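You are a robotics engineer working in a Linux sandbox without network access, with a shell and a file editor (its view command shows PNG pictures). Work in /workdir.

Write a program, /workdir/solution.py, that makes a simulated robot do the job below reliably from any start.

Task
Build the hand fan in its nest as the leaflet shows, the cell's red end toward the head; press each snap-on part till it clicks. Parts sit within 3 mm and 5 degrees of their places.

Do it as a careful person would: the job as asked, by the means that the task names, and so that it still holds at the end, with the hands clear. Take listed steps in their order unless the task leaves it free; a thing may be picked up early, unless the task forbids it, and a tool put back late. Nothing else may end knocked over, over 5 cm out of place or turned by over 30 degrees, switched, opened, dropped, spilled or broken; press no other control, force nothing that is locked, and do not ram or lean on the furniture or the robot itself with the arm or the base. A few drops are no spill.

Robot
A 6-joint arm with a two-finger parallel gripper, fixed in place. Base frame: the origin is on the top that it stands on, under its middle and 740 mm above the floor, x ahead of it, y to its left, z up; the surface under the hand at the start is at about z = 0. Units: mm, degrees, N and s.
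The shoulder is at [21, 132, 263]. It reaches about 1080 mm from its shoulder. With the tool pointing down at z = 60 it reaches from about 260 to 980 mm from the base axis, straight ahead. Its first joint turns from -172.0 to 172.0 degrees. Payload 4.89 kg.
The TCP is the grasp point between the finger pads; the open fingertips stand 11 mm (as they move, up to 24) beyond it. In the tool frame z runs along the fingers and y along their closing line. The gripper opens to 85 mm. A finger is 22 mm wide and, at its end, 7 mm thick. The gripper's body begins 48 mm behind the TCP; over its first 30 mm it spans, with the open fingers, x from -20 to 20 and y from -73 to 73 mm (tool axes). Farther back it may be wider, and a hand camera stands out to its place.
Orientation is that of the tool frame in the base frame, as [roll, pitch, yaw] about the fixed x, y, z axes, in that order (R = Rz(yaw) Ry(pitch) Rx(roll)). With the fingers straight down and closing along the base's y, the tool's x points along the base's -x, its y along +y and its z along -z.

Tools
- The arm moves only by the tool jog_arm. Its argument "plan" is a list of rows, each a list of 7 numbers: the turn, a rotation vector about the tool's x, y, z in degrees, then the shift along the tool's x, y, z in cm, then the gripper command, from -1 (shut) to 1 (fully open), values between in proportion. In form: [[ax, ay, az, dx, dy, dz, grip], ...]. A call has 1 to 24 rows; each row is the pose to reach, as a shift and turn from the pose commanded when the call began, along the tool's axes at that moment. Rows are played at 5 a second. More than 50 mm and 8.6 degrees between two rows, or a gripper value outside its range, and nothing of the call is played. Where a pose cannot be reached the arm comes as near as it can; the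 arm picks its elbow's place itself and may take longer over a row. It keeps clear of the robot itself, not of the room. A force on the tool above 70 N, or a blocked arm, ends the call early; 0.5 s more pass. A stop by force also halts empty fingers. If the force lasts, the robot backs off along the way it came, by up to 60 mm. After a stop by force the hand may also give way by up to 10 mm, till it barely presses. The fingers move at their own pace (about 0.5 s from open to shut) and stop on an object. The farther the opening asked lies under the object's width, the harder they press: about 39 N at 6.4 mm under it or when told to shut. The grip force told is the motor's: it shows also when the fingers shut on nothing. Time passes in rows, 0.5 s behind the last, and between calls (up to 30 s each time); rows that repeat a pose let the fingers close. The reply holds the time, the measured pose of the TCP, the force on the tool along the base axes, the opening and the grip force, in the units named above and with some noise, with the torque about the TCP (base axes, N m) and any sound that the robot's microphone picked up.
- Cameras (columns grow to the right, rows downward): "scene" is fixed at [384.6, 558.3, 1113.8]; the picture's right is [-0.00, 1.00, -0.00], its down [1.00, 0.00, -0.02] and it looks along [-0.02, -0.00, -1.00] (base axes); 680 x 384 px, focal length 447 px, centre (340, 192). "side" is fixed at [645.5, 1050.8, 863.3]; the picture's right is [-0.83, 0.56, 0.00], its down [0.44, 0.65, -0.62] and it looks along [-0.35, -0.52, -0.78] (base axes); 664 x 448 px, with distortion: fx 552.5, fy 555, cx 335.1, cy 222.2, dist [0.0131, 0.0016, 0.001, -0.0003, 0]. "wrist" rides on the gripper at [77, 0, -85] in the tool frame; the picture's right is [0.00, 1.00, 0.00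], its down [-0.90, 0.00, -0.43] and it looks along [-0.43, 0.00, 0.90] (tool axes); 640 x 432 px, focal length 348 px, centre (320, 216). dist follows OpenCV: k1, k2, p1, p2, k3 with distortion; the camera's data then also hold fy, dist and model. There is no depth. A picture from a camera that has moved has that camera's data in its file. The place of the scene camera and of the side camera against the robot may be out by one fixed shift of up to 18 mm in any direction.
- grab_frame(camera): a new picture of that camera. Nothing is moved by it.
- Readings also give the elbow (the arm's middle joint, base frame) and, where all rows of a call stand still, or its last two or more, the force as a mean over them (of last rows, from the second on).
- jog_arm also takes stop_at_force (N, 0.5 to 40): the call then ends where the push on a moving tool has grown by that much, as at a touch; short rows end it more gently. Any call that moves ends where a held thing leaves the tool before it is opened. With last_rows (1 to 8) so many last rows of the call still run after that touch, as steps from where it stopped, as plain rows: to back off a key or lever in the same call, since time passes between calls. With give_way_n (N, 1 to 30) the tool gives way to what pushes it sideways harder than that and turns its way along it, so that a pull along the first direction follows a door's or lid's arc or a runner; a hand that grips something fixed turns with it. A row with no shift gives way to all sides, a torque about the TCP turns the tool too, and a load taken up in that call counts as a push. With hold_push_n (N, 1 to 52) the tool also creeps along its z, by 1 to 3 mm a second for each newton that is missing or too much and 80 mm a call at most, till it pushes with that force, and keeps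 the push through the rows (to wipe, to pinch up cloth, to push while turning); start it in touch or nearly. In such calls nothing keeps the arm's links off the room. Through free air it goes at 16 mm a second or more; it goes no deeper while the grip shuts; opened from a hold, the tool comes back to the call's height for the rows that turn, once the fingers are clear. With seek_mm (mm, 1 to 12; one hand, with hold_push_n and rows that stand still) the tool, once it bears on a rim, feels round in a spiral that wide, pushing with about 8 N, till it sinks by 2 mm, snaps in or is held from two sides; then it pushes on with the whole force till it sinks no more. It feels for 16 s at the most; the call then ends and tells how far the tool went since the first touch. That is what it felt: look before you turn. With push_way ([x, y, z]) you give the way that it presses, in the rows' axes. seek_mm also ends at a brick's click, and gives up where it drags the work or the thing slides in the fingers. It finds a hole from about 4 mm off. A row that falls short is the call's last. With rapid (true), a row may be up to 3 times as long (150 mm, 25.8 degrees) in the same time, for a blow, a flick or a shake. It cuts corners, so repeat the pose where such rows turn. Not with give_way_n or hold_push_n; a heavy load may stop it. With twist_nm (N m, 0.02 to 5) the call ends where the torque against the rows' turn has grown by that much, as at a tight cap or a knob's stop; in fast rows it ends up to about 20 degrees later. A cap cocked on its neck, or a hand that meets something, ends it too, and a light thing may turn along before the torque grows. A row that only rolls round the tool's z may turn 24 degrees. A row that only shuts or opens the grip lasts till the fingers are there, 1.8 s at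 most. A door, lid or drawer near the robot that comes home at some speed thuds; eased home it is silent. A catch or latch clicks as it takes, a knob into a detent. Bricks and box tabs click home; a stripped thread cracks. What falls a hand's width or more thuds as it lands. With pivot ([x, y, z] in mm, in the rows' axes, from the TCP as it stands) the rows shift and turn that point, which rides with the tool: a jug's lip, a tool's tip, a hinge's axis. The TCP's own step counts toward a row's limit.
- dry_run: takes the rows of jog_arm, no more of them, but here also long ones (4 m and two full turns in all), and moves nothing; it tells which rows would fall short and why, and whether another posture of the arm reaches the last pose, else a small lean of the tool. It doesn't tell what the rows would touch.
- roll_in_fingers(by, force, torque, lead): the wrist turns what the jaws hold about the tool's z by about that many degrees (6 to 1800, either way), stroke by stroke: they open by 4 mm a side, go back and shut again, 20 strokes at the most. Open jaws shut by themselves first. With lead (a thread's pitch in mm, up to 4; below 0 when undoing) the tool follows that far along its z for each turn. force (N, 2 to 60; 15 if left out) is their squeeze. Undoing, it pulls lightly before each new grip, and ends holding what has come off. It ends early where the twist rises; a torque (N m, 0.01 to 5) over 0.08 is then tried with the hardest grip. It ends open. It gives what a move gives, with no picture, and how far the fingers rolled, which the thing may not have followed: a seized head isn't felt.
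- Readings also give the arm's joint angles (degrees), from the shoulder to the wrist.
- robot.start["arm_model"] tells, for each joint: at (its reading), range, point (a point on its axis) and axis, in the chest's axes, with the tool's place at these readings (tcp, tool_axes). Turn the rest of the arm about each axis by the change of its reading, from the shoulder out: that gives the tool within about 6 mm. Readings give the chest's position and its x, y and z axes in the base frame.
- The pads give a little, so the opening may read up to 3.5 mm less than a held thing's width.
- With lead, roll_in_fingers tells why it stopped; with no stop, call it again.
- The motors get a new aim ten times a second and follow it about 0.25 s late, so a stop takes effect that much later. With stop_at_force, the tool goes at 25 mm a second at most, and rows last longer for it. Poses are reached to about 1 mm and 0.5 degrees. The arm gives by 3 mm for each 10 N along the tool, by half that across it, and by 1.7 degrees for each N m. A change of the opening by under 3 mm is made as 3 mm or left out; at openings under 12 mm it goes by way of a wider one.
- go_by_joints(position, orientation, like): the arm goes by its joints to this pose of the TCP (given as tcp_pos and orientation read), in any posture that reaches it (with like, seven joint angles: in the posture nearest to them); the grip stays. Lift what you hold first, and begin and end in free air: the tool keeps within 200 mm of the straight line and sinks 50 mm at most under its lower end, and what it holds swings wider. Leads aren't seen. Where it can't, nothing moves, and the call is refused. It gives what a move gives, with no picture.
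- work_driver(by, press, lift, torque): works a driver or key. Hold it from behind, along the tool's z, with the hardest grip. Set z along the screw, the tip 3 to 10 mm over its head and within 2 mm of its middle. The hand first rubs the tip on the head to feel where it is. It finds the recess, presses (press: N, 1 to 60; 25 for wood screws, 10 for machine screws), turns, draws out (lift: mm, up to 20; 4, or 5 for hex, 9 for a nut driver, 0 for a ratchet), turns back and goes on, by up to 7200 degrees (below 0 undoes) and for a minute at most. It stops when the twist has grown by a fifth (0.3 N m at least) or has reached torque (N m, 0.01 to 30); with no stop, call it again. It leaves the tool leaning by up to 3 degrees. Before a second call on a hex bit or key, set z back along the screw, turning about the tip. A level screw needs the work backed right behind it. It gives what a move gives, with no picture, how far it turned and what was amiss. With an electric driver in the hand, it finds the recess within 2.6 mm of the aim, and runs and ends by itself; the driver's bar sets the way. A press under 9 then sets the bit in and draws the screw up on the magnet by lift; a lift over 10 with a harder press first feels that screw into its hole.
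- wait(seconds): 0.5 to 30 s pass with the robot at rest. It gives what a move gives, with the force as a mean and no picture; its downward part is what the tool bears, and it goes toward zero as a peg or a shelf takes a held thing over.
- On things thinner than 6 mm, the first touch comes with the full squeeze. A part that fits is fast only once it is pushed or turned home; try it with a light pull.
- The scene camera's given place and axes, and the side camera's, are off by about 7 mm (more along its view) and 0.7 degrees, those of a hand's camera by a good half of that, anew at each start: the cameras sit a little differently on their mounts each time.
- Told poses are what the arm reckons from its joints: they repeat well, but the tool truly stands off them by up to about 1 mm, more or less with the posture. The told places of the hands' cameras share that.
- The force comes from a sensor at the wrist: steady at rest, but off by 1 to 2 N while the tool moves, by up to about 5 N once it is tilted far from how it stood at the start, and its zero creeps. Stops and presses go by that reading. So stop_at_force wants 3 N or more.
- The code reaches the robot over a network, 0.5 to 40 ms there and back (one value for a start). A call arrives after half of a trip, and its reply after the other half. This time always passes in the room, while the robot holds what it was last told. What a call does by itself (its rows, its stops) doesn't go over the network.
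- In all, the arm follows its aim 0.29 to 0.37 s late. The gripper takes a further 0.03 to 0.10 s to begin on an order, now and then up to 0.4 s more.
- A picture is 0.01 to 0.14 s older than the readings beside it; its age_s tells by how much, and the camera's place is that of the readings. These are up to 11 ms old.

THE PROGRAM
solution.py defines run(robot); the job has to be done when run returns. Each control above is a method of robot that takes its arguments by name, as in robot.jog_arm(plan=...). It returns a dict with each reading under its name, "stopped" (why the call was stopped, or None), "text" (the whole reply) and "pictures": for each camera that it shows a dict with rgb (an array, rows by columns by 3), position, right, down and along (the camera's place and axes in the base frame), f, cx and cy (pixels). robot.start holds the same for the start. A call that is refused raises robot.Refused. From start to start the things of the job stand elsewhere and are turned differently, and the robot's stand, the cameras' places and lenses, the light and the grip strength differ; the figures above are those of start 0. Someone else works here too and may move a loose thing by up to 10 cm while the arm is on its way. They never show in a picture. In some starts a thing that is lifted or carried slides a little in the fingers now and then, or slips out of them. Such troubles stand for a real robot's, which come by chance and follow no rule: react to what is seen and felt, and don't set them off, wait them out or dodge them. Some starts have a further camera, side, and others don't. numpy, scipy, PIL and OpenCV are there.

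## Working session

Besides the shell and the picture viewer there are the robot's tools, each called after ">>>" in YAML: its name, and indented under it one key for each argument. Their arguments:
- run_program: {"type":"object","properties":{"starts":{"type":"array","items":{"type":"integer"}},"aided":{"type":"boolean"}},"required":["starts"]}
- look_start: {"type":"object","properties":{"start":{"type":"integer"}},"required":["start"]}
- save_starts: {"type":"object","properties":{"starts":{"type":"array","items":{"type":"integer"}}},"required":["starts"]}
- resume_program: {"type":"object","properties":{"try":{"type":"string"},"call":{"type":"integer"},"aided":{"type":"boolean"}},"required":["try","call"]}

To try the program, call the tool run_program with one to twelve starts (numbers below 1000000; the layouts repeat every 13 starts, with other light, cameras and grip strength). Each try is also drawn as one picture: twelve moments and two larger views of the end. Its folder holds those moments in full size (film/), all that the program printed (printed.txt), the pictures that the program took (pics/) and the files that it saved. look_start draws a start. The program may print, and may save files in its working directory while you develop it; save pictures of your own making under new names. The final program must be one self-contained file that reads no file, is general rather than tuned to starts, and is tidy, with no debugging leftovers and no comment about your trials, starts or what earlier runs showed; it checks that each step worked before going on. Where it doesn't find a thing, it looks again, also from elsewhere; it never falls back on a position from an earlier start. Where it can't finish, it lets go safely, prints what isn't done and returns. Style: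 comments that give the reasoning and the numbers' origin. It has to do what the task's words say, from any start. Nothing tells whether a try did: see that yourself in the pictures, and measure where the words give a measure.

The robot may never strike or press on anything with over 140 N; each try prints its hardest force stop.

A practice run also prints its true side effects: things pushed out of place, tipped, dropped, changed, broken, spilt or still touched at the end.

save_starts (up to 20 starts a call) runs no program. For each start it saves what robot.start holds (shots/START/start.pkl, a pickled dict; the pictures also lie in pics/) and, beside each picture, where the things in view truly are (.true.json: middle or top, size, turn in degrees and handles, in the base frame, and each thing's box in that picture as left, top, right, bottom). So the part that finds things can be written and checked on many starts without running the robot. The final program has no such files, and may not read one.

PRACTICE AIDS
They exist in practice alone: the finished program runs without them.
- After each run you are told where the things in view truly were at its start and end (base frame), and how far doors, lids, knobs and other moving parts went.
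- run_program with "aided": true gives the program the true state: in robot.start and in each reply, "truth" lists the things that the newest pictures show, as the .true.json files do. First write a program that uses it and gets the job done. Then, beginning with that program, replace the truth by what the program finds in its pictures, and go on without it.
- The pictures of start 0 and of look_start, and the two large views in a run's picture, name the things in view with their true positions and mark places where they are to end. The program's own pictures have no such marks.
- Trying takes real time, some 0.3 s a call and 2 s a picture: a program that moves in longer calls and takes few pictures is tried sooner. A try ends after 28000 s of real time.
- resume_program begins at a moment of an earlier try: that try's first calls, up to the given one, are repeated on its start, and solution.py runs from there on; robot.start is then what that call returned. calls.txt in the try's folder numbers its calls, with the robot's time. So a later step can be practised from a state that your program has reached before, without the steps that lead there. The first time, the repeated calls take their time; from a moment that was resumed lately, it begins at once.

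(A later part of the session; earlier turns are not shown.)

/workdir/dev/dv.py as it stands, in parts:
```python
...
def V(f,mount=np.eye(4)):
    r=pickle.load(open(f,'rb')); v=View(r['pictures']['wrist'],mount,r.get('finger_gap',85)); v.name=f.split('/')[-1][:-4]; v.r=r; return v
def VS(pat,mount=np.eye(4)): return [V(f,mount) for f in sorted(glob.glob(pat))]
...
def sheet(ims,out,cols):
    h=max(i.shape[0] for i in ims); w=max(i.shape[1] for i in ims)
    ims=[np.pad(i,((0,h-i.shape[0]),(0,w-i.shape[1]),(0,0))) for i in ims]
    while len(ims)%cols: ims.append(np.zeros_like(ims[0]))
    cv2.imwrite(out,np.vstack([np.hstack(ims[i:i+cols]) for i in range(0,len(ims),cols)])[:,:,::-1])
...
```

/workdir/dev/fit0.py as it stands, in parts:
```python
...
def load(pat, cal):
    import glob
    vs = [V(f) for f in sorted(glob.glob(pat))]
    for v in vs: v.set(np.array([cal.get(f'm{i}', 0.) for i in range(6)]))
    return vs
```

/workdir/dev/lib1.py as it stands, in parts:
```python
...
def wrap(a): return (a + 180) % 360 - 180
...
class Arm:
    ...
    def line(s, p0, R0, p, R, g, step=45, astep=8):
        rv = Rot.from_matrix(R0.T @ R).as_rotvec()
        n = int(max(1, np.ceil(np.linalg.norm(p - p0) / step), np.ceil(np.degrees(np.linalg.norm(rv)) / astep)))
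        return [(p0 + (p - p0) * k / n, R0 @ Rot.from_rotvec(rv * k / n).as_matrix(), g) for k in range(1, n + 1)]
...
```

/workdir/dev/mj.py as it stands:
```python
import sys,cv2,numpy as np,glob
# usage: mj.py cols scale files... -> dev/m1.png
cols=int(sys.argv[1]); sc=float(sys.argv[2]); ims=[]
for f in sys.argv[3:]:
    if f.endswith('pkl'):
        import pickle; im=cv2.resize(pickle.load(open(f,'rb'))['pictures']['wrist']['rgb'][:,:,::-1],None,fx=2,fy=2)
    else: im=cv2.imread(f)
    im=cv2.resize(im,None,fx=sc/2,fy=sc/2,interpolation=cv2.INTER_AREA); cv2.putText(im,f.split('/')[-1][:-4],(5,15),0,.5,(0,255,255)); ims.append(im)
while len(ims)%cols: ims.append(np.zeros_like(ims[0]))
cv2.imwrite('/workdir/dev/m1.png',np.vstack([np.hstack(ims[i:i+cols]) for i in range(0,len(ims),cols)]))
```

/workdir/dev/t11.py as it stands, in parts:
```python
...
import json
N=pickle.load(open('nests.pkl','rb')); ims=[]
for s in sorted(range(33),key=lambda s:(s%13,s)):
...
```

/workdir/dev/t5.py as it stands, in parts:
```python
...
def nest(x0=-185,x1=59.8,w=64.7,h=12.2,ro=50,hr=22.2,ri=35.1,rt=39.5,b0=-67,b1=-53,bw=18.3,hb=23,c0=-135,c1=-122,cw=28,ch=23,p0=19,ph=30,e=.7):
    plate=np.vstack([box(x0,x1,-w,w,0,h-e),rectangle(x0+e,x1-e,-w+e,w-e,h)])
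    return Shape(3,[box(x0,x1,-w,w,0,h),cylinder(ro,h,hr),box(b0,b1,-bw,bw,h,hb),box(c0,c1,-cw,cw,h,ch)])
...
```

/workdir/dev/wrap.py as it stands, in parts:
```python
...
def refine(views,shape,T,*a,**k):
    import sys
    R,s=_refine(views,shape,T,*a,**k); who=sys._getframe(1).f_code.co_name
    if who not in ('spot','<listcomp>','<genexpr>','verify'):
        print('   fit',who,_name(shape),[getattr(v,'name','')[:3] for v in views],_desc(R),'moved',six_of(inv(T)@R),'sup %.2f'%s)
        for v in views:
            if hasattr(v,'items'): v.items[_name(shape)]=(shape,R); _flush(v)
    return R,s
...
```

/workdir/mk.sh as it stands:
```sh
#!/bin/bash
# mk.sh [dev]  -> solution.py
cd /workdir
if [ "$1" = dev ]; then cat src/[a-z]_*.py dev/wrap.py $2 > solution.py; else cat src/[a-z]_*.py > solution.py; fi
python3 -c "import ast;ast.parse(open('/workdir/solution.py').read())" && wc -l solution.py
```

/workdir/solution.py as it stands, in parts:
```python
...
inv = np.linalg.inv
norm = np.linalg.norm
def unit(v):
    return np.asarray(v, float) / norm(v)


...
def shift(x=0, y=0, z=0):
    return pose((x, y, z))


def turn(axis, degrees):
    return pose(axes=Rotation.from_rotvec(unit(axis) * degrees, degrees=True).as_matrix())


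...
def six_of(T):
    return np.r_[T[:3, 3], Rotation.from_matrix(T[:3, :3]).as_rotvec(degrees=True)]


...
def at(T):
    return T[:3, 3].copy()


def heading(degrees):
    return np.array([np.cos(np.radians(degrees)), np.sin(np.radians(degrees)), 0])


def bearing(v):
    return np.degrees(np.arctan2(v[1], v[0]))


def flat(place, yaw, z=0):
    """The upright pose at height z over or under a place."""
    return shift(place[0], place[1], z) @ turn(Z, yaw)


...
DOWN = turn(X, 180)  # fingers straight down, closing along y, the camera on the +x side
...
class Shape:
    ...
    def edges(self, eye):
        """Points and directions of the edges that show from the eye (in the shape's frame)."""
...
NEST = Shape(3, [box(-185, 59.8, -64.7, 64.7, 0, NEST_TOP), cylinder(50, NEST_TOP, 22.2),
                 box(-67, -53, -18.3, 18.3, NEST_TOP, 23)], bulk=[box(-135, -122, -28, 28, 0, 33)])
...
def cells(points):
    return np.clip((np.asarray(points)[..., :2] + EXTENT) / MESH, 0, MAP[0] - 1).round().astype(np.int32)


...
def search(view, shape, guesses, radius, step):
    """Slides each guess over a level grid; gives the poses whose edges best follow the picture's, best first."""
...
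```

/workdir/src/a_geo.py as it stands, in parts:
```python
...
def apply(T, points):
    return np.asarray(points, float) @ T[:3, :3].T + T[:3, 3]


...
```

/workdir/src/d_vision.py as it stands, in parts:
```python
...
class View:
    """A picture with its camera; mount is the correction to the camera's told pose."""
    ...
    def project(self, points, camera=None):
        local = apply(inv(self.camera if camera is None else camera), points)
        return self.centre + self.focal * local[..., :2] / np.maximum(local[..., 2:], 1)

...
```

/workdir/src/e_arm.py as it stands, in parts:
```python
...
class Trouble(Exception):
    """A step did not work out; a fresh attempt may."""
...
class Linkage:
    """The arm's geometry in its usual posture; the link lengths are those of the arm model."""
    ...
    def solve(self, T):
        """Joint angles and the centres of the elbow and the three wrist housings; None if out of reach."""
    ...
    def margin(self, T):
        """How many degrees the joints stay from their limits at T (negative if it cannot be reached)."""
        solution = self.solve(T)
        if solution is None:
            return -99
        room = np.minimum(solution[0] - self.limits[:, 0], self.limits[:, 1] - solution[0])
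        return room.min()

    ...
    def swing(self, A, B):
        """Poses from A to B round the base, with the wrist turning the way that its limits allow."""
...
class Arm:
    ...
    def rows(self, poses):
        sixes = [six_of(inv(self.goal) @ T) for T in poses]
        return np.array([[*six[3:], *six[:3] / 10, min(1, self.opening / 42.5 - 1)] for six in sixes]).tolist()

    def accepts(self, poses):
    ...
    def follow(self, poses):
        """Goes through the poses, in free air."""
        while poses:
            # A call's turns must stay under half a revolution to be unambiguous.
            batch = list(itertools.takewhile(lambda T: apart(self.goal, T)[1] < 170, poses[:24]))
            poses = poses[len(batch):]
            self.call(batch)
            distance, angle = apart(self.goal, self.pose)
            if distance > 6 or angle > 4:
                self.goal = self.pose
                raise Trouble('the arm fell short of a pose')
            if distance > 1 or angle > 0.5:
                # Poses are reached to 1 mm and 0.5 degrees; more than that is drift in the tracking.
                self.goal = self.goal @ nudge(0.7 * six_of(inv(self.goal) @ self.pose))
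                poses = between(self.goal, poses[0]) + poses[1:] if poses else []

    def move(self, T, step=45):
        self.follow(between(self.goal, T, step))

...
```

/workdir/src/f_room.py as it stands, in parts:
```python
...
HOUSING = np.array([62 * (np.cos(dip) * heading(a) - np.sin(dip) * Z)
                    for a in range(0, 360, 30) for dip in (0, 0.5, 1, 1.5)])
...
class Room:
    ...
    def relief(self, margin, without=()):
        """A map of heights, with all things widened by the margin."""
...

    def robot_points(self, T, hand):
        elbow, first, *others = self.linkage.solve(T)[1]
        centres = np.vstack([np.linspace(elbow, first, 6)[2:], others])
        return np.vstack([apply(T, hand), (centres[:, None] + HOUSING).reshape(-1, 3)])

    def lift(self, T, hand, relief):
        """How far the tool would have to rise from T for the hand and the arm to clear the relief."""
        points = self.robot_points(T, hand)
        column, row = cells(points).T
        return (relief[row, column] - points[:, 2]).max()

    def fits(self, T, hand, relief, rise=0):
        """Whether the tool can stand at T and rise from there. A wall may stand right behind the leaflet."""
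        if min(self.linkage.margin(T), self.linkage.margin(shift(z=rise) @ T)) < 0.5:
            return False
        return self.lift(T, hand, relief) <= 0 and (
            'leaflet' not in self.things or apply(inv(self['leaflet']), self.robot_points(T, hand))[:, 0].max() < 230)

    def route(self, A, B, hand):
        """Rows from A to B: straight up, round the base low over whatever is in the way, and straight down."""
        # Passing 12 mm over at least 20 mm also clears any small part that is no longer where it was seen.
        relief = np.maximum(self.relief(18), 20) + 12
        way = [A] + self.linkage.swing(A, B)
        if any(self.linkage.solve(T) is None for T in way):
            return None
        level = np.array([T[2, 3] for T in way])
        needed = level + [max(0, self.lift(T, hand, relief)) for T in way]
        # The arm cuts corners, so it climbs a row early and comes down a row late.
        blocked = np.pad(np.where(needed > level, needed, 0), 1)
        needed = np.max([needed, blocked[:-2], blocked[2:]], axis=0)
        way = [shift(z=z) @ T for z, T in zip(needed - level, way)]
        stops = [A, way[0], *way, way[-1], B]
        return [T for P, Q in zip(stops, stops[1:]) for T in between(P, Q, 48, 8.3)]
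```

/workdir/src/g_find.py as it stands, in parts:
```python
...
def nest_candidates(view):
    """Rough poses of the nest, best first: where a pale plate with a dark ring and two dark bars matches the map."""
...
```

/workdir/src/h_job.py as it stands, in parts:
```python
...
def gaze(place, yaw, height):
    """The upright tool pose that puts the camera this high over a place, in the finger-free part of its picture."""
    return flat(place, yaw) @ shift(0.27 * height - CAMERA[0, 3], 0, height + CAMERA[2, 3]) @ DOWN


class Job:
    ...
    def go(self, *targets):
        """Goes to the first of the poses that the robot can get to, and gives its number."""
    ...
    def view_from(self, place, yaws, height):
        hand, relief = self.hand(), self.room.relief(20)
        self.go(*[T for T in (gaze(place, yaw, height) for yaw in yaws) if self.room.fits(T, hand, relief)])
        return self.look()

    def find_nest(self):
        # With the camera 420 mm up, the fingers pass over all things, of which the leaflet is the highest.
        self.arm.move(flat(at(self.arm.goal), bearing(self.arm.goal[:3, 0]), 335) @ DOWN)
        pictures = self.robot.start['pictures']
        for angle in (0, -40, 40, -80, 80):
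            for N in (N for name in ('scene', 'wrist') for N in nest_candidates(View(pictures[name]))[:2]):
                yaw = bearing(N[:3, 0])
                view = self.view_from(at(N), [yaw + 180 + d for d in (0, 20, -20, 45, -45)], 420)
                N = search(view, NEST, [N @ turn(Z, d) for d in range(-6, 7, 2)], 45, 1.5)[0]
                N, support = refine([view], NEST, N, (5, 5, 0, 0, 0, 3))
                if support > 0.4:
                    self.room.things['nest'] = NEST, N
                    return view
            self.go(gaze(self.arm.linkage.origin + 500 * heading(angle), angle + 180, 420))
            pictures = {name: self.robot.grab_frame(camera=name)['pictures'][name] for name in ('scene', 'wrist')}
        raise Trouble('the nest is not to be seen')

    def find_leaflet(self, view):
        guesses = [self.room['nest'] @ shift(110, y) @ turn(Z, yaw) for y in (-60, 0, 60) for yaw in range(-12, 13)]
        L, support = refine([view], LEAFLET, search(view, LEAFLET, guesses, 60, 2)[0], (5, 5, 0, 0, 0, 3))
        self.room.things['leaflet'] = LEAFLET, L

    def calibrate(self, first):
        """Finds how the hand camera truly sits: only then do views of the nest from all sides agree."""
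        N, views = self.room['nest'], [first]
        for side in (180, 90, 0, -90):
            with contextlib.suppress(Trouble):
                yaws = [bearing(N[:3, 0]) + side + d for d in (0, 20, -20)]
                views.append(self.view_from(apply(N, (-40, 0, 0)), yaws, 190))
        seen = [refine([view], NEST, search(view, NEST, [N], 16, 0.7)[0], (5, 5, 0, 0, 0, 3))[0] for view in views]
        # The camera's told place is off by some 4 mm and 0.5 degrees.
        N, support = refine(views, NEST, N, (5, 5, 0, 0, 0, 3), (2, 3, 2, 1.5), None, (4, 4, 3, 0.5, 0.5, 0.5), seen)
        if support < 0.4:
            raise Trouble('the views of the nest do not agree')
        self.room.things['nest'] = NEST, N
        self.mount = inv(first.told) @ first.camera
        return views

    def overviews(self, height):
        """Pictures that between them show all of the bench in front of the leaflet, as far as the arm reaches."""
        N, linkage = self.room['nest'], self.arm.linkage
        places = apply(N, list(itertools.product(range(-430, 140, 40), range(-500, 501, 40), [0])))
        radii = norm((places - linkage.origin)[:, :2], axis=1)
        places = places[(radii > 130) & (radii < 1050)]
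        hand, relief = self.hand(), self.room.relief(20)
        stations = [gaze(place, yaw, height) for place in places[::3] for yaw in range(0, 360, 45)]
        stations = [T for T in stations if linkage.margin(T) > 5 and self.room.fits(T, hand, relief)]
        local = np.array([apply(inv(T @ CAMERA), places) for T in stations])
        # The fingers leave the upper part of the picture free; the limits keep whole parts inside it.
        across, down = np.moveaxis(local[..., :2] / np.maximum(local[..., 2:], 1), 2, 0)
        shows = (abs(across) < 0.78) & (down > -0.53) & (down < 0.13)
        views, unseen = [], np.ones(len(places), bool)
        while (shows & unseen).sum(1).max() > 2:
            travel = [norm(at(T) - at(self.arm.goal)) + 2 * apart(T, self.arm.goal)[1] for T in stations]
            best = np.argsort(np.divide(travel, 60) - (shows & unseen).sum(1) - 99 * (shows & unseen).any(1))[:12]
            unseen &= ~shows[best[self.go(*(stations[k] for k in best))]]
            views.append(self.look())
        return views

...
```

View /workdir/runs/027_start0/film.png

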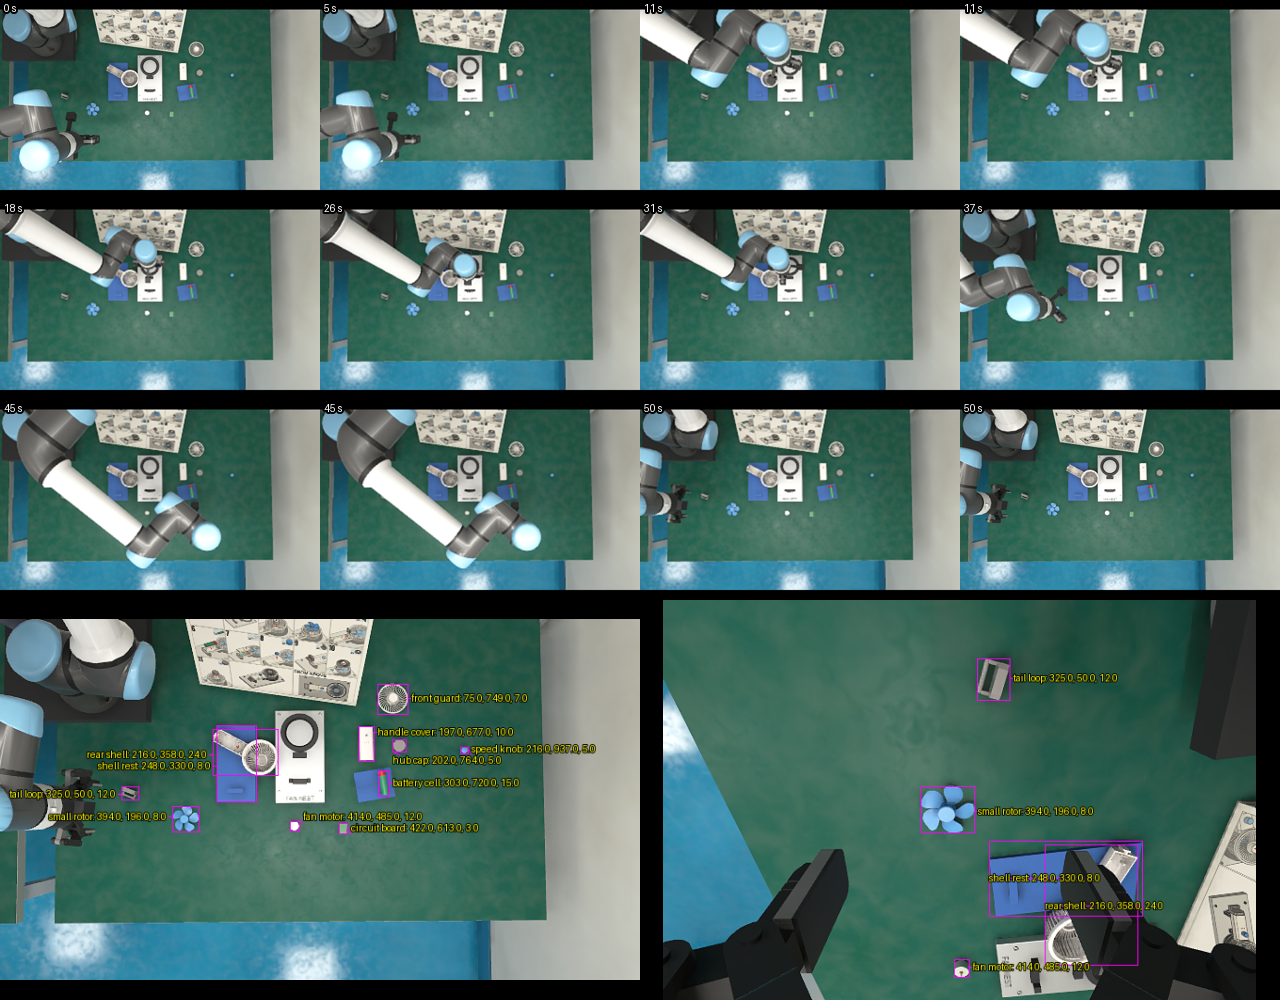

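```bash
cd /workdir; tail -5 runs/027_start0/calls.txt | cut -c1-900; cd runs/027_start3; python3 ../../dev/mj.py 3 1 00[1-5]*.jpg
```

```text
29 41.8 s dry_run
30 44.8 s jog_arm
31 44.8 s grab_frame
32 45.0 s dry_run
33 50.3 s jog_arm
```

View /workdir/dev/m1.png

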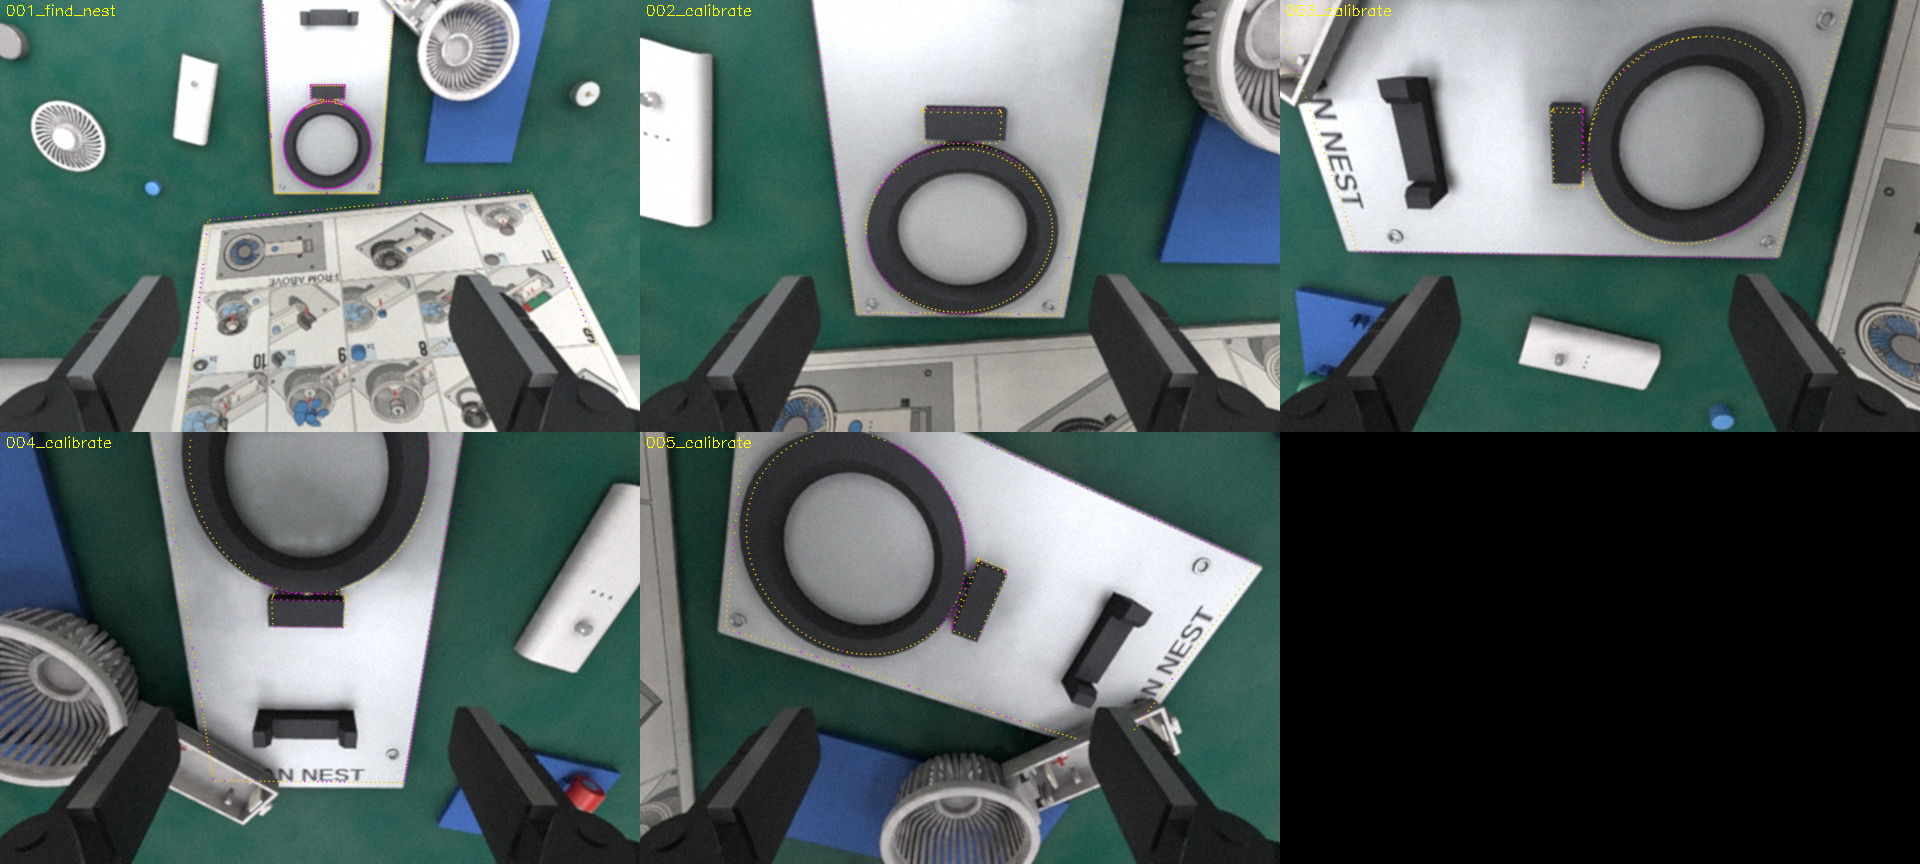

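```bash
cd /workdir/dev; python3 - <<'E'
from dv import *
N=pickle.load(open('nests.pkl','rb'))
ims=[]
for s in range(13):
    st=pickle.load(open(f'../shots/{s+13}/start.pkl','rb')); 
    for cam in ('scene',):
        v=View(st['pictures'][cam])
        gx,gy=np.meshgrid(np.arange(-600,700,4.),np.arange(800,-800,-4.))
        u=v.project(apply(N[s],np.dstack([gx,gy,0*gx]))).astype(np.float32)
        im=cv2.remap(v.rgb,u,None,cv2.INTER_LINEAR).astype(np.uint8)
        for x in (-400,0,300,400): cv2.line(im,((x+600)//4,0),((x+600)//4,400),(255,255,0) if x else (255,0,0))
        for y in (-500,500): cv2.line(im,(0,(800-y)//4),(400,(800-y)//4),(255,255,0))
        cv2.putText(im,str(s),(5,20),0,.7,(255,0,255),2); ims.append(im)
sheet(ims,'m1.png',5)
st=pickle.load(open('../shots/0/start.pkl','rb')); L=Linkage(st)
E
grep -n "elbow" ../runs/027_start0/printed.txt | head -3; ls ../runs/027_start0/film ../runs/027_start0/pics | head -40
```

```text
../runs/027_start0/film:
00_0s.png
01_5s.png
02_11s.png
03_11s.png
04_18s.png
05_26s.png
06_31s.png
07_37s.png
08_45s.png
09_45s.png
10_50s.png
11_50s.png

../runs/027_start0/pics:
000_scene.json
000_scene.png
000_side.json
000_side.png
000_wrist.json
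000_wrist.png
009_wrist.json
009_wrist.png
013_wrist.json
013_wrist.png
016_wrist.json
016_wrist.png
020_wrist.json
020_wrist.png
023_wrist.json
023_wrist.png
027_wrist.json
027_wrist.png
031_wrist.json
031_wrist.png
034_wrist.json
034_wrist.png
038_wrist.json
038_wrist.png
```

View /workdir/dev/m1.png

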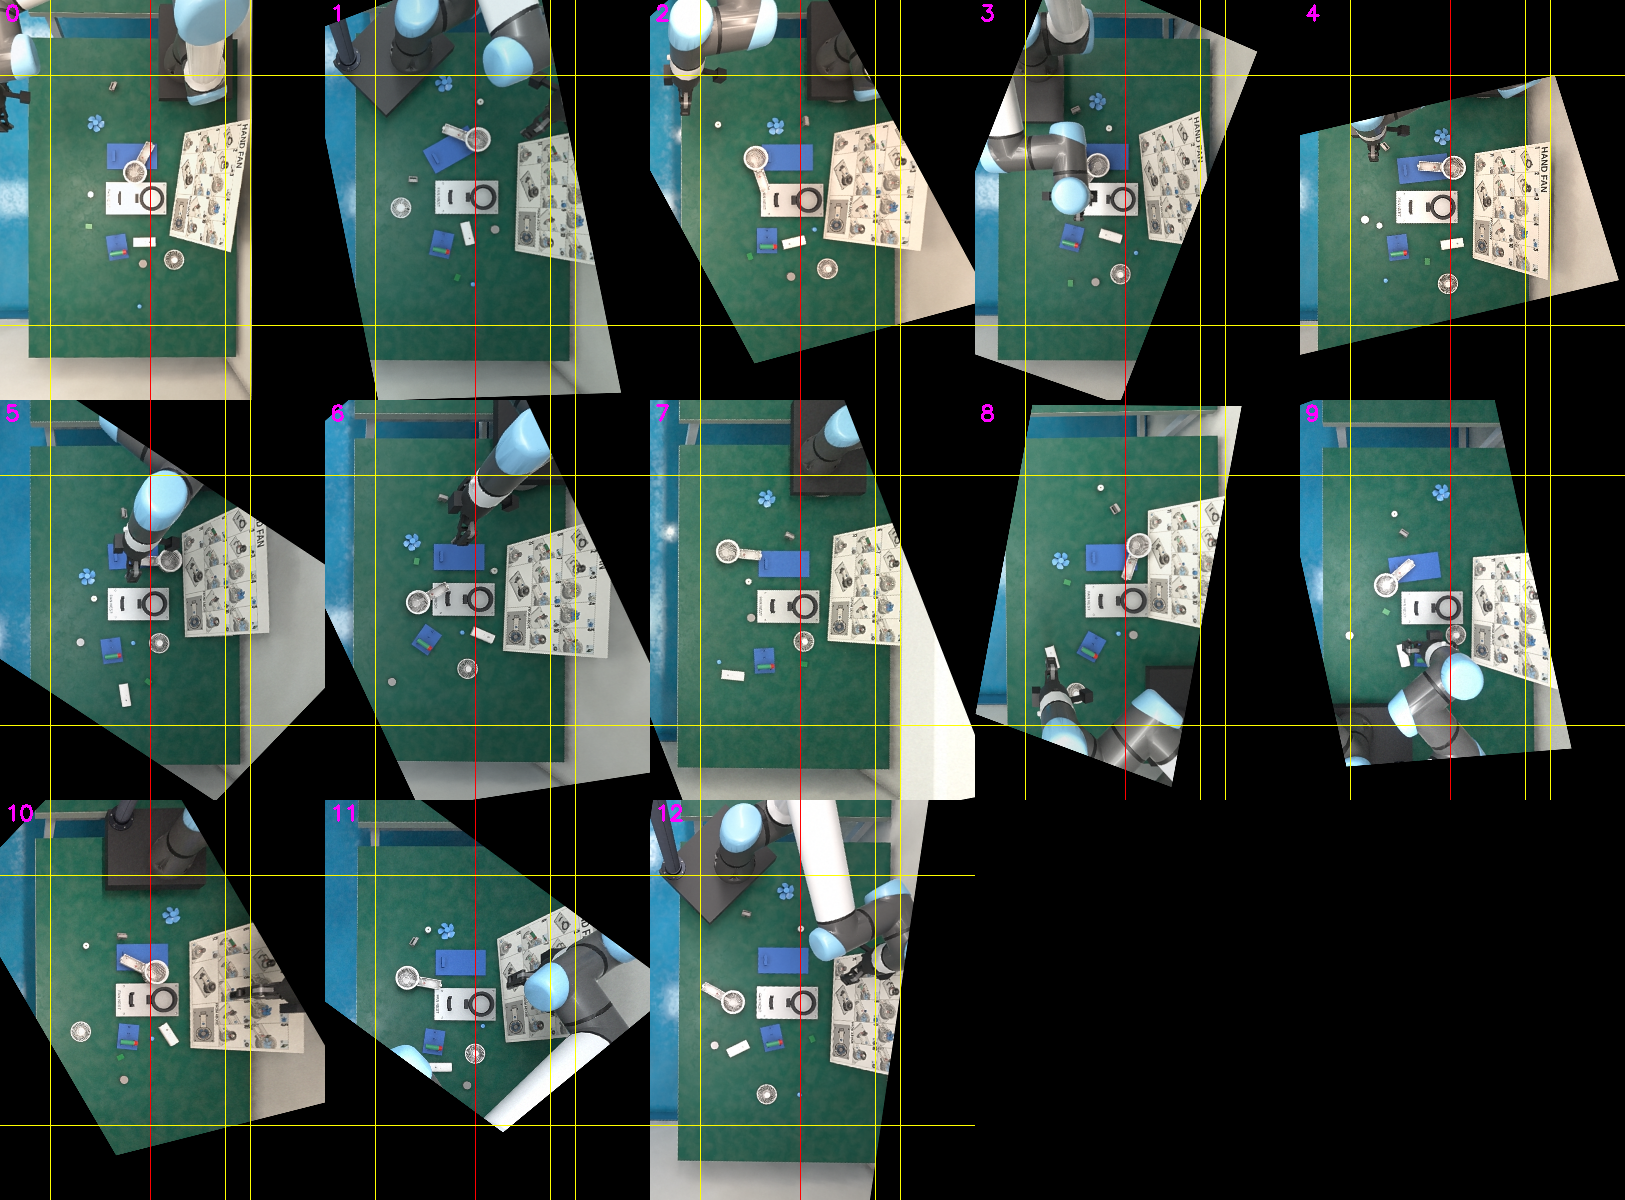

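```bash
cd /workdir
python3 - <<'E'
p='src/f_room.py'; s=open(p).read()
a=s.index('    def robot_points'); b=s.index('    def route')
s=s[:a]+'''    def robot_points(self, T, hand):
        elbow, first, *others = self.linkage.solve(T)[1]
        centres = np.vstack([np.linspace(elbow, first, 6), others])
        return np.vstack([apply(T, hand), (centres[:, None] + HOUSING).reshape(-1, 3)])

    def lift(self, T, hand, relief):
        """How far the tool would have to rise from T for the hand and the arm to clear the relief."""
        points = self.robot_points(T, hand)
        column, row = cells(points).T
        return (relief[row, column] - points[:, 2]).max()

    def overhang(self, T, hand):
        """How far the robot stands out toward the walls, which are just past the bench's back and right edges."""
        if self.linkage.margin(T) < 0:
            return np.inf
        if 'nest' not in self.things:
            return 0
        # The nest is bolted square to the bench, 350 mm from the one edge and 640 mm from the other.
        x, y, _ = apply(inv(self['nest']), self.robot_points(T, hand)).T
        return max(0, x.max() - 330, -640 - y.min())

    def fits(self, T, hand, relief, rise=0):
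        """Whether the tool can stand at T, and rise from there."""
        return (self.overhang(T, hand) == 0 and self.lift(T, hand, relief) <= 0
                and self.overhang(shift(z=rise) @ T, hand) == 0)

'''+s[b:]
s=s.replace('''        way = [A] + self.linkage.swing(A, B)
        if any(self.linkage.solve(T) is None for T in way):
            return None
''','''        way = [A] + self.linkage.swing(A, B)
        if not all(map(self.linkage.solve, way)):
            return None
''')
s=s.replace('''        stops = [A, way[0], *way, way[-1], B]
''','''        if max(self.overhang(T, hand) for T in way[1:]) > self.overhang(A, hand) + 10:
            return None
        stops = [A, way[0], *way, way[-1], B]
''')
open(p,'w').write(s)
p='src/e_arm.py'; s=open(p).read()
s=s.replace('''        sixes = [six_of(inv(self.goal) @ T) for T in poses]
        return np.array([[*six[3:], *six[:3] / 10, min(1, self.opening / 42.5 - 1)] for six in sixes]).tolist()
''','''        rows, last = [], np.zeros(3)
        for T in poses:
            step, twist = np.split(six_of(inv(self.goal) @ T), 2)
            # Past half a revolution, a rotation vector has to grow on and not flip.
            last = twist - 360 * unit(twist) if norm(twist - last) > 200 else twist
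            rows.append(np.r_[last, step / 10, min(1, self.opening / 42.5 - 1)].tolist())
        return rows
''')
s=s.replace("# A call's turns must stay under half a revolution to be unambiguous.","# Beyond half a revolution the rows' rotation vectors would lie farther apart than their poses.")
open(p,'w').write(s)
p='src/h_job.py'; s=open(p).read()
a=s.index('    def find_nest'); b=s.index('    def find_leaflet')
s=s[:a]+'''    def find_nest(self):
        # With the camera 420 mm up, the fingers pass over all things, of which the leaflet is the highest.
        self.arm.move(flat(at(self.arm.goal), bearing(self.arm.goal[:3, 0]), 335) @ DOWN)
        pictures, origin = self.robot.start['pictures'], self.arm.linkage.origin
        for aside in (-30, 30, 0, None):
            for N in (N for name in ('scene', 'wrist') for N in nest_candidates(View(pictures[name]))[:2]):
                self.room.things['nest'] = NEST, N
                view = self.view_from(at(N), bearing(N[:3, 0]) + np.array([180, 160, 200, 135, 225]), 420)
                N = search(view, NEST, [N @ turn(Z, d) for d in range(-6, 7, 2)], 50, 1.5)[0]
                N, support = refine([view], NEST, N, (5, 5, 4, 0, 0, 3))
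                if support > 0.4:
                    self.room.things['nest'] = NEST, flat(at(N), bearing(N[:3, 0]))
                    return view
                del self.room.things['nest']
            if aside is not None:
                # The arm may be hiding the nest. The scene camera hangs over the bench, so there is room near it.
                angle = bearing(pictures['scene']['position'] - origin) + aside
                self.go(gaze(origin + 500 * heading(angle), angle + 180, 420))
                pictures = {name: self.robot.grab_frame(camera=name)['pictures'][name] for name in ('scene', 'wrist')}
        raise Trouble('the nest is not to be seen')

'''+s[b:]
s=s.replace('''        seen = [refine([view], NEST, search(view, NEST, [N], 16, 0.7)[0], (5, 5, 0, 0, 0, 3))[0] for view in views]
''','''        seen = [refine([view], NEST, search(view, NEST, [N], 16, 0.7)[0], (5, 5, 5, 0.5, 0.5, 3), (8, 6, 4, 2))[0]
                for view in views]
''')
s=s.replace("(4, 4, 3, 0.5, 0.5, 0.5)","(4, 4, 5, 0.5, 0.5, 0.5)").replace("sum(1).max() > 2:","sum(1).max() > 3:")
open(p,'w').write(s)
E
./mk.sh dev
```

```text
822 solution.py
```

>>> run_program:
  starts: [13,14,15,16,17,18,19,20,21,22,23,24]
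  aided: true

```text
start 13: the program ran to its end; ended at 42 s after 25 calls; force stops 0; side effects: none; picture: runs/028_start13/film.png
truly, at the start (base frame, mm): rear shell middle [216.0, 358.0, 24.0], turned -29.0 degrees; circuit board middle [422.0, 613.0, 3.0], turned 177.0 degrees; fan motor middle [414.0, 485.0, 12.0], turned 98.0 degrees; small rotor middle [394.0, 196.0, 8.0], turned 158.0 degrees; battery cell middle [303.0, 720.0, 15.0], turned 99.0 degrees; handle cover middle [197.0, 677.0, 10.0], turned 91.0 degrees; speed knob middle [216.0, 937.0, 5.0], turned 101.0 degrees; tail loop middle [325.0, 50.0, 12.0], turned 68.0 degrees; front guard middle [75.0, 749.0, 7.0], turned 120.0 degrees; hub cap middle [202.0, 764.0, 5.0], turned 63.0 degrees
truly, at the end (base frame, mm): rear shell middle [216.0, 358.0, 24.0], turned -29.0 degrees; circuit board middle [422.0, 613.0, 3.0], turned 177.0 degrees; fan motor middle [414.0, 485.0, 12.0], turned 98.0 degrees; small rotor middle [394.0, 196.0, 8.0], turned 158.0 degrees; battery cell middle [303.0, 720.0, 15.0], turned 99.0 degrees; handle cover middle [197.0, 677.0, 10.0], turned 91.0 degrees; speed knob middle [216.0, 937.0, 5.0], turned 101.0 degrees; tail loop middle [325.0, 50.0, 12.0], turned 68.0 degrees; front guard middle [75.0, 749.0, 7.0], turned 120.0 degrees; hub cap middle [202.0, 764.0, 5.0], turned 63.0 degrees; shell rest middle [248.0, 330.0, 8.0], turned 90.0 degrees
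3 -0.19] moved [-1.52  0.07  3.42 -0.03 -0.19 -0.01] sup 0.96
   fit calibrate NEST ['003'] [166.3  498.34   3.37] yaw 179.9 tilt [ 0.01 -0.06] moved [-2.32  0.73  3.37  0.01 -0.06  0.07] sup 0.90
   fit calibrate NEST ['004'] [165.77 502.43   3.11] yaw 179.8 tilt [0.17 0.05] moved [ 1.71  0.15  3.11  0.17  0.05 -0.  ] sup 0.97
   fit calibrate NEST ['005'] [169.58 503.2    3.55] yaw 179.6 tilt [-0.03 -0.2 ] moved [ 0.   -0.62  3.55 -0.03 -0.2  -0.19] sup 0.96
   fit calibrate NEST ['001', '002', '003', '004', '005'] [167.91 500.89   0.  ] yaw 179.6 tilt [0. 0.] moved [ 2.38 -1.8   0.    0.    0.   -0.2 ] sup 0.90
Traceback (most recent call last):
  File "solution.py", line 819, in run
    try: _run(robot)
         ~~~~^^^^^^^
  File "solution.py", line 771, in run
    job.survey()
    ~~~~~~~~~~^^
  File "solution.py", line 766, in survey
    self.views = self.calibrate(view) + self.overviews(360)
                                        ~~~~~~~~~~~~~~^^^^^
  File "solution.py", line 759, in overviews
    unseen &= ~shows[best[self.go(*(stations[k] for k in best))]]
                          ~~~~~~~^^^^^^^^^^^^^^^^^^^^^^^^^^^^^^
  File "solution.py", line 690, in go
    self.arm.follow(rows)
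    ~~~~~~~~~~~~~~~^^^^^^
  File "solution.py", line 519, in follow
    self.call(batch)
    ~~~~~~~~~^^^^^^^
  File "solution.py", line 510, in call
    raise Trouble(stopped)
<run_path>.Trouble: stopped in row 17: the arm was blocked (upper arm on something outside); the commanded pose is now the measured one
Traceback (most recent call last):
  File "solution.py", line 819, in run
    try: _run(robot)
         ~~~~^^^^^^^
  File "solution.py", line 771, in run
    job.survey()
    ~~~~~~~~~~^^
  File "solution.py", line 766, in survey
    self.views = self.calibrate(view) + self.overviews(360)
                                        ~~~~~~~~~~~~~~^^^^^
  File "solution.py", line 759, in overviews
    unseen &= ~shows[best[self.go(*(stations[k] for k in best))]]
                          ~~~~~~~^^^^^^^^^^^^^^^^^^^^^^^^^^^^^^
  File "solution.py", line 690, in go
    self.arm.follow(rows)
    ~~~~~~~~~~~~~~~^^^^^^
  File "solution.py", line 519, in follow
    self.call(batch)
    ~~~~~~~~~^^^^^^^
  File "solution.py", line 510, in call
    raise Trouble(stopped)
<run_path>.Trouble: stopped in row 17: the arm was blocked (upper arm on something outside); the commanded pose is now the measured one

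mount [-1.62  0.72  4.01  0.01 -0.05  0.19] time 42.0 cpu 9 pictures 7

start 14: the program ran to its end; ended at 71 s after 43 calls; force stops 0; side effects: none; picture: runs/028_start14/film.png
truly, at the start (base frame, mm): rear shell middle [405.0, -42.0, 23.0], turned -69.0 degrees; circuit board middle [777.0, -448.0, 3.0], turned 113.0 degrees; fan motor middle [352.0, 98.0, 12.0], turned -170.0 degrees; small rotor middle [198.0, 54.0, 8.0], turned 135.0 degrees; battery cell middle [653.0, -418.0, 15.0], turned -57.0 degrees; handle cover middle [681.0, -296.0, 10.0], turned -121.0 degrees; speed knob middle [839.0, -423.0, 5.0], turned -144.0 degrees; tail loop middle [380.0, -298.0, 12.0], turned -138.0 degrees; front guard middle [426.0, -411.0, 6.0], turned 59.0 degrees; hub cap middle [747.0, -210.0, 5.0], turned -102.0 degrees; shell rest middle [404.0, -108.0, 8.0], turned -15.0 degrees; hand fan leaflet middle [787.0, 7.0, 133.0], turned -46.0 degrees
truly, at the end (base frame, mm): rear shell middle [405.0, -42.0, 23.0], turned -69.0 degrees; circuit board middle [777.0, -448.0, 3.0], turned 113.0 degrees; fan motor middle [352.0, 98.0, 12.0], turned -170.0 degrees; small rotor middle [198.0, 54.0, 8.0], turned 135.0 degrees; battery cell middle [653.0, -418.0, 15.0], turned -57.0 degrees; handle cover middle [681.0, -296.0, 10.0], turned -121.0 degrees; speed knob middle [839.0, -423.0, 5.0], turned -144.0 degrees; tail loop middle [380.0, -298.0, 12.0], turned -138.0 degrees; front guard middle [426.0, -411.0, 6.0], turned 59.0 degrees; hub cap middle [747.0, -210.0, 5.0], turned -102.0 degrees; cell holder middle [641.0, -399.0, 7.0], turned -57.0 degrees
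   fit find_nest NEST ['001'] [ 618.17 -158.12   -4.52] yaw 45.2 tilt [0. 0.] moved [ 0.47  0.5  -4.52  0.    0.    0.16] sup 0.96
   fit find_leaflet LEAFLET ['001'] [714.32 -63.87   0.  ] yaw 43.8 tilt [0. 0.] moved [ 0.59 -0.22  0.    0.    0.   -0.34] sup 0.86
   fit calibrate NEST ['001'] [ 618.19 -158.09   -4.61] yaw 45.2 tilt [ 0.03 -0.05] moved [ 1.02  0.   -4.61  0.03 -0.05  0.  ] sup 0.96
   fit calibrate NEST ['002'] [ 618.27 -157.19   -4.77] yaw 45.1 tilt [-0.14  0.02] moved [ 2.7  -1.4  -4.77 -0.14  0.02 -0.02] sup 0.97
   fit calibrate NEST ['003'] [ 620.61 -151.47   -4.54] yaw 45.3 tilt [-0.06  0.03] moved [ 2.46  0.   -4.54 -0.06  0.03  0.13] sup 0.95
   fit calibrate NEST ['004'] [ 626.47 -154.22   -4.91] yaw 45.2 tilt [0.21 0.02] moved [-2.27 -1.12 -4.91  0.21  0.02  0.01] sup 0.98
   fit calibrate NEST ['005'] [ 623.79 -159.98   -4.65] yaw 45.0 tilt [-0.17 -0.32] moved [-0.8   2.14 -4.65 -0.17 -0.32 -0.18] sup 0.95
   fit calibrate NEST ['001', '002', '003', '004', '005'] [ 622.29 -155.64    0.  ] yaw 45.3 tilt [0. 0.] moved [ 4.66 -1.17  0.    0.    0.    0.11] sup 0.93
mount [-2.58  5.32 -2.61 -0.1   0.2   0.01] time 70.7 cpu 10 pictures 13

start 15: the program ran to its end; ended at 41 s after 25 calls; force stops 0; side effects: none; picture: runs/028_start15/film.png
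truly, at the start (base frame, mm): rear shell middle [316.0, 385.0, 23.0], turned -162.0 degrees; circuit board middle [346.0, 723.0, 3.0], turned -71.0 degrees; fan motor middle [474.0, 203.0, 12.0], turned 19.0 degrees; small rotor middle [242.0, 206.0, 8.0], turned 116.0 degrees; battery cell middle [278.0, 683.0, 15.0], turned 90.0 degrees; handle cover middle [174.0, 667.0, 10.0], turned -77.0 degrees; speed knob middle [91.0, 616.0, 5.0], turned -36.0 degrees; tail loop middle [124.0, 188.0, 12.0], turned -83.0 degrees; front guard middle [38.0, 772.0, 7.0], turned -161.0 degrees; hub cap middle [184.0, 802.0, 5.0], turned 7.0 degrees
truly, at the end (base frame, mm): rear shell middle [316.0, 385.0, 23.0], turned -162.0 degrees; circuit board middle [346.0, 723.0, 3.0], turned -71.0 degrees; fan motor middle [474.0, 203.0, 12.0], turned 19.0 degrees; small rotor middle [242.0, 206.0, 8.0], turned 116.0 degrees; battery cell middle [278.0, 683.0, 15.0], turned 90.0 degrees; handle cover middle [174.0, 667.0, 10.0], turned -77.0 degrees; speed knob middle [91.0, 616.0, 5.0], turned -36.0 degrees; tail loop middle [124.0, 188.0, 12.0], turned -83.0 degrees; front guard middle [38.0, 772.0, 7.0], turned -161.0 degrees; hub cap middle [184.0, 802.0, 5.0], turned 7.0 degrees; shell rest middle [197.0, 330.0, 8.0], turned 90.0 degrees; hand fan leaflet middle [-63.0, 453.0, 133.0], turned 84.0 degrees
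 -0.52] moved [ 3.11  1.92 -6.67 -0.19 -0.52  0.02] sup 0.96
   fit calibrate NEST ['003'] [121.93 508.4   -6.71] yaw -179.9 tilt [-0.15  0.14] moved [-1.39 -2.59 -6.71 -0.15  0.14  0.1 ] sup 0.95
   fit calibrate NEST ['004'] [125.25 496.36  -7.17] yaw -180.0 tilt [0.25 0.43] moved [-4.01  1.76 -7.17  0.25  0.43 -0.02] sup 0.92
   fit calibrate NEST ['005'] [113.14 493.65  -5.58] yaw -179.1 tilt [0.65 0.86] moved [-0.99  3.07 -5.58  0.64  0.87  0.89] sup 0.55
   fit calibrate NEST ['001', '002', '003', '004', '005'] [117.41 500.87   0.  ] yaw 179.9 tilt [0. 0.] moved [-8.77  4.94  0.    0.    0.   -0.18] sup 0.91
Traceback (most recent call last):
  File "solution.py", line 819, in run
    try: _run(robot)
         ~~~~^^^^^^^
  File "solution.py", line 771, in run
    job.survey()
    ~~~~~~~~~~^^
  File "solution.py", line 766, in survey
    self.views = self.calibrate(view) + self.overviews(360)
                                        ~~~~~~~~~~~~~~^^^^^
  File "solution.py", line 759, in overviews
    unseen &= ~shows[best[self.go(*(stations[k] for k in best))]]
                          ~~~~~~~^^^^^^^^^^^^^^^^^^^^^^^^^^^^^^
  File "solution.py", line 690, in go
    self.arm.follow(rows)
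    ~~~~~~~~~~~~~~~^^^^^^
  File "solution.py", line 519, in follow
    self.call(batch)
    ~~~~~~~~~^^^^^^^
  File "solution.py", line 510, in call
    raise Trouble(stopped)
<run_path>.Trouble: stopped in row 16: the arm was blocked (upper arm on something outside); the commanded pose is now the measured one
Traceback (most recent call last):
  File "solution.py", line 819, in run
    try: _run(robot)
         ~~~~^^^^^^^
  File "solution.py", line 771, in run
    job.survey()
    ~~~~~~~~~~^^
  File "solution.py", line 766, in survey
    self.views = self.calibrate(view) + self.overviews(360)
                                        ~~~~~~~~~~~~~~^^^^^
  File "solution.py", line 759, in overviews
    unseen &= ~shows[best[self.go(*(stations[k] for k in best))]]
                          ~~~~~~~^^^^^^^^^^^^^^^^^^^^^^^^^^^^^^
  File "solution.py", line 690, in go
    self.arm.follow(rows)
    ~~~~~~~~~~~~~~~^^^^^^
  File "solution.py", line 519, in follow
    self.call(batch)
    ~~~~~~~~~^^^^^^^
  File "solution.py", line 510, in call
    raise Trouble(stopped)
<run_path>.Trouble: stopped in row 16: the arm was blocked (upper arm on something outside); the commanded pose is now the measured one

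mount [ 4.05 -2.91 -9.24  0.33  0.09  0.22] time 41.2 cpu 9 pictures 7

start 16: the program ran to its end; ended at 74 s after 47 calls; force stops 0; side effects: none; picture: runs/028_start16/film.png
truly, at the start (base frame, mm): rear shell middle [249.0, -405.0, 26.0], turned -40.0 degrees; circuit board middle [172.0, -837.0, 3.0], turned -90.0 degrees; fan motor middle [323.0, -218.0, 12.0], turned 59.0 degrees; small rotor middle [274.0, -110.0, 8.0], turned 131.0 degrees; battery cell middle [171.0, -677.0, 15.0], turned -104.0 degrees; handle cover middle [332.0, -647.0, 10.0], turned 74.0 degrees; speed knob middle [434.0, -714.0, 5.0], turned -39.0 degrees; tail loop middle [190.0, -144.0, 12.0], turned -155.0 degrees; front guard middle [372.0, -800.0, 6.0], turned 98.0 degrees; hub cap middle [273.0, -831.0, 5.0], turned -145.0 degrees; shell rest middle [301.0, -330.0, 8.0], turned -90.0 degrees; cell holder middle [177.0, -655.0, 7.0], turned -104.0 degrees; hand fan leaflet middle [560.0, -440.0, 133.0], turned -84.0 degrees
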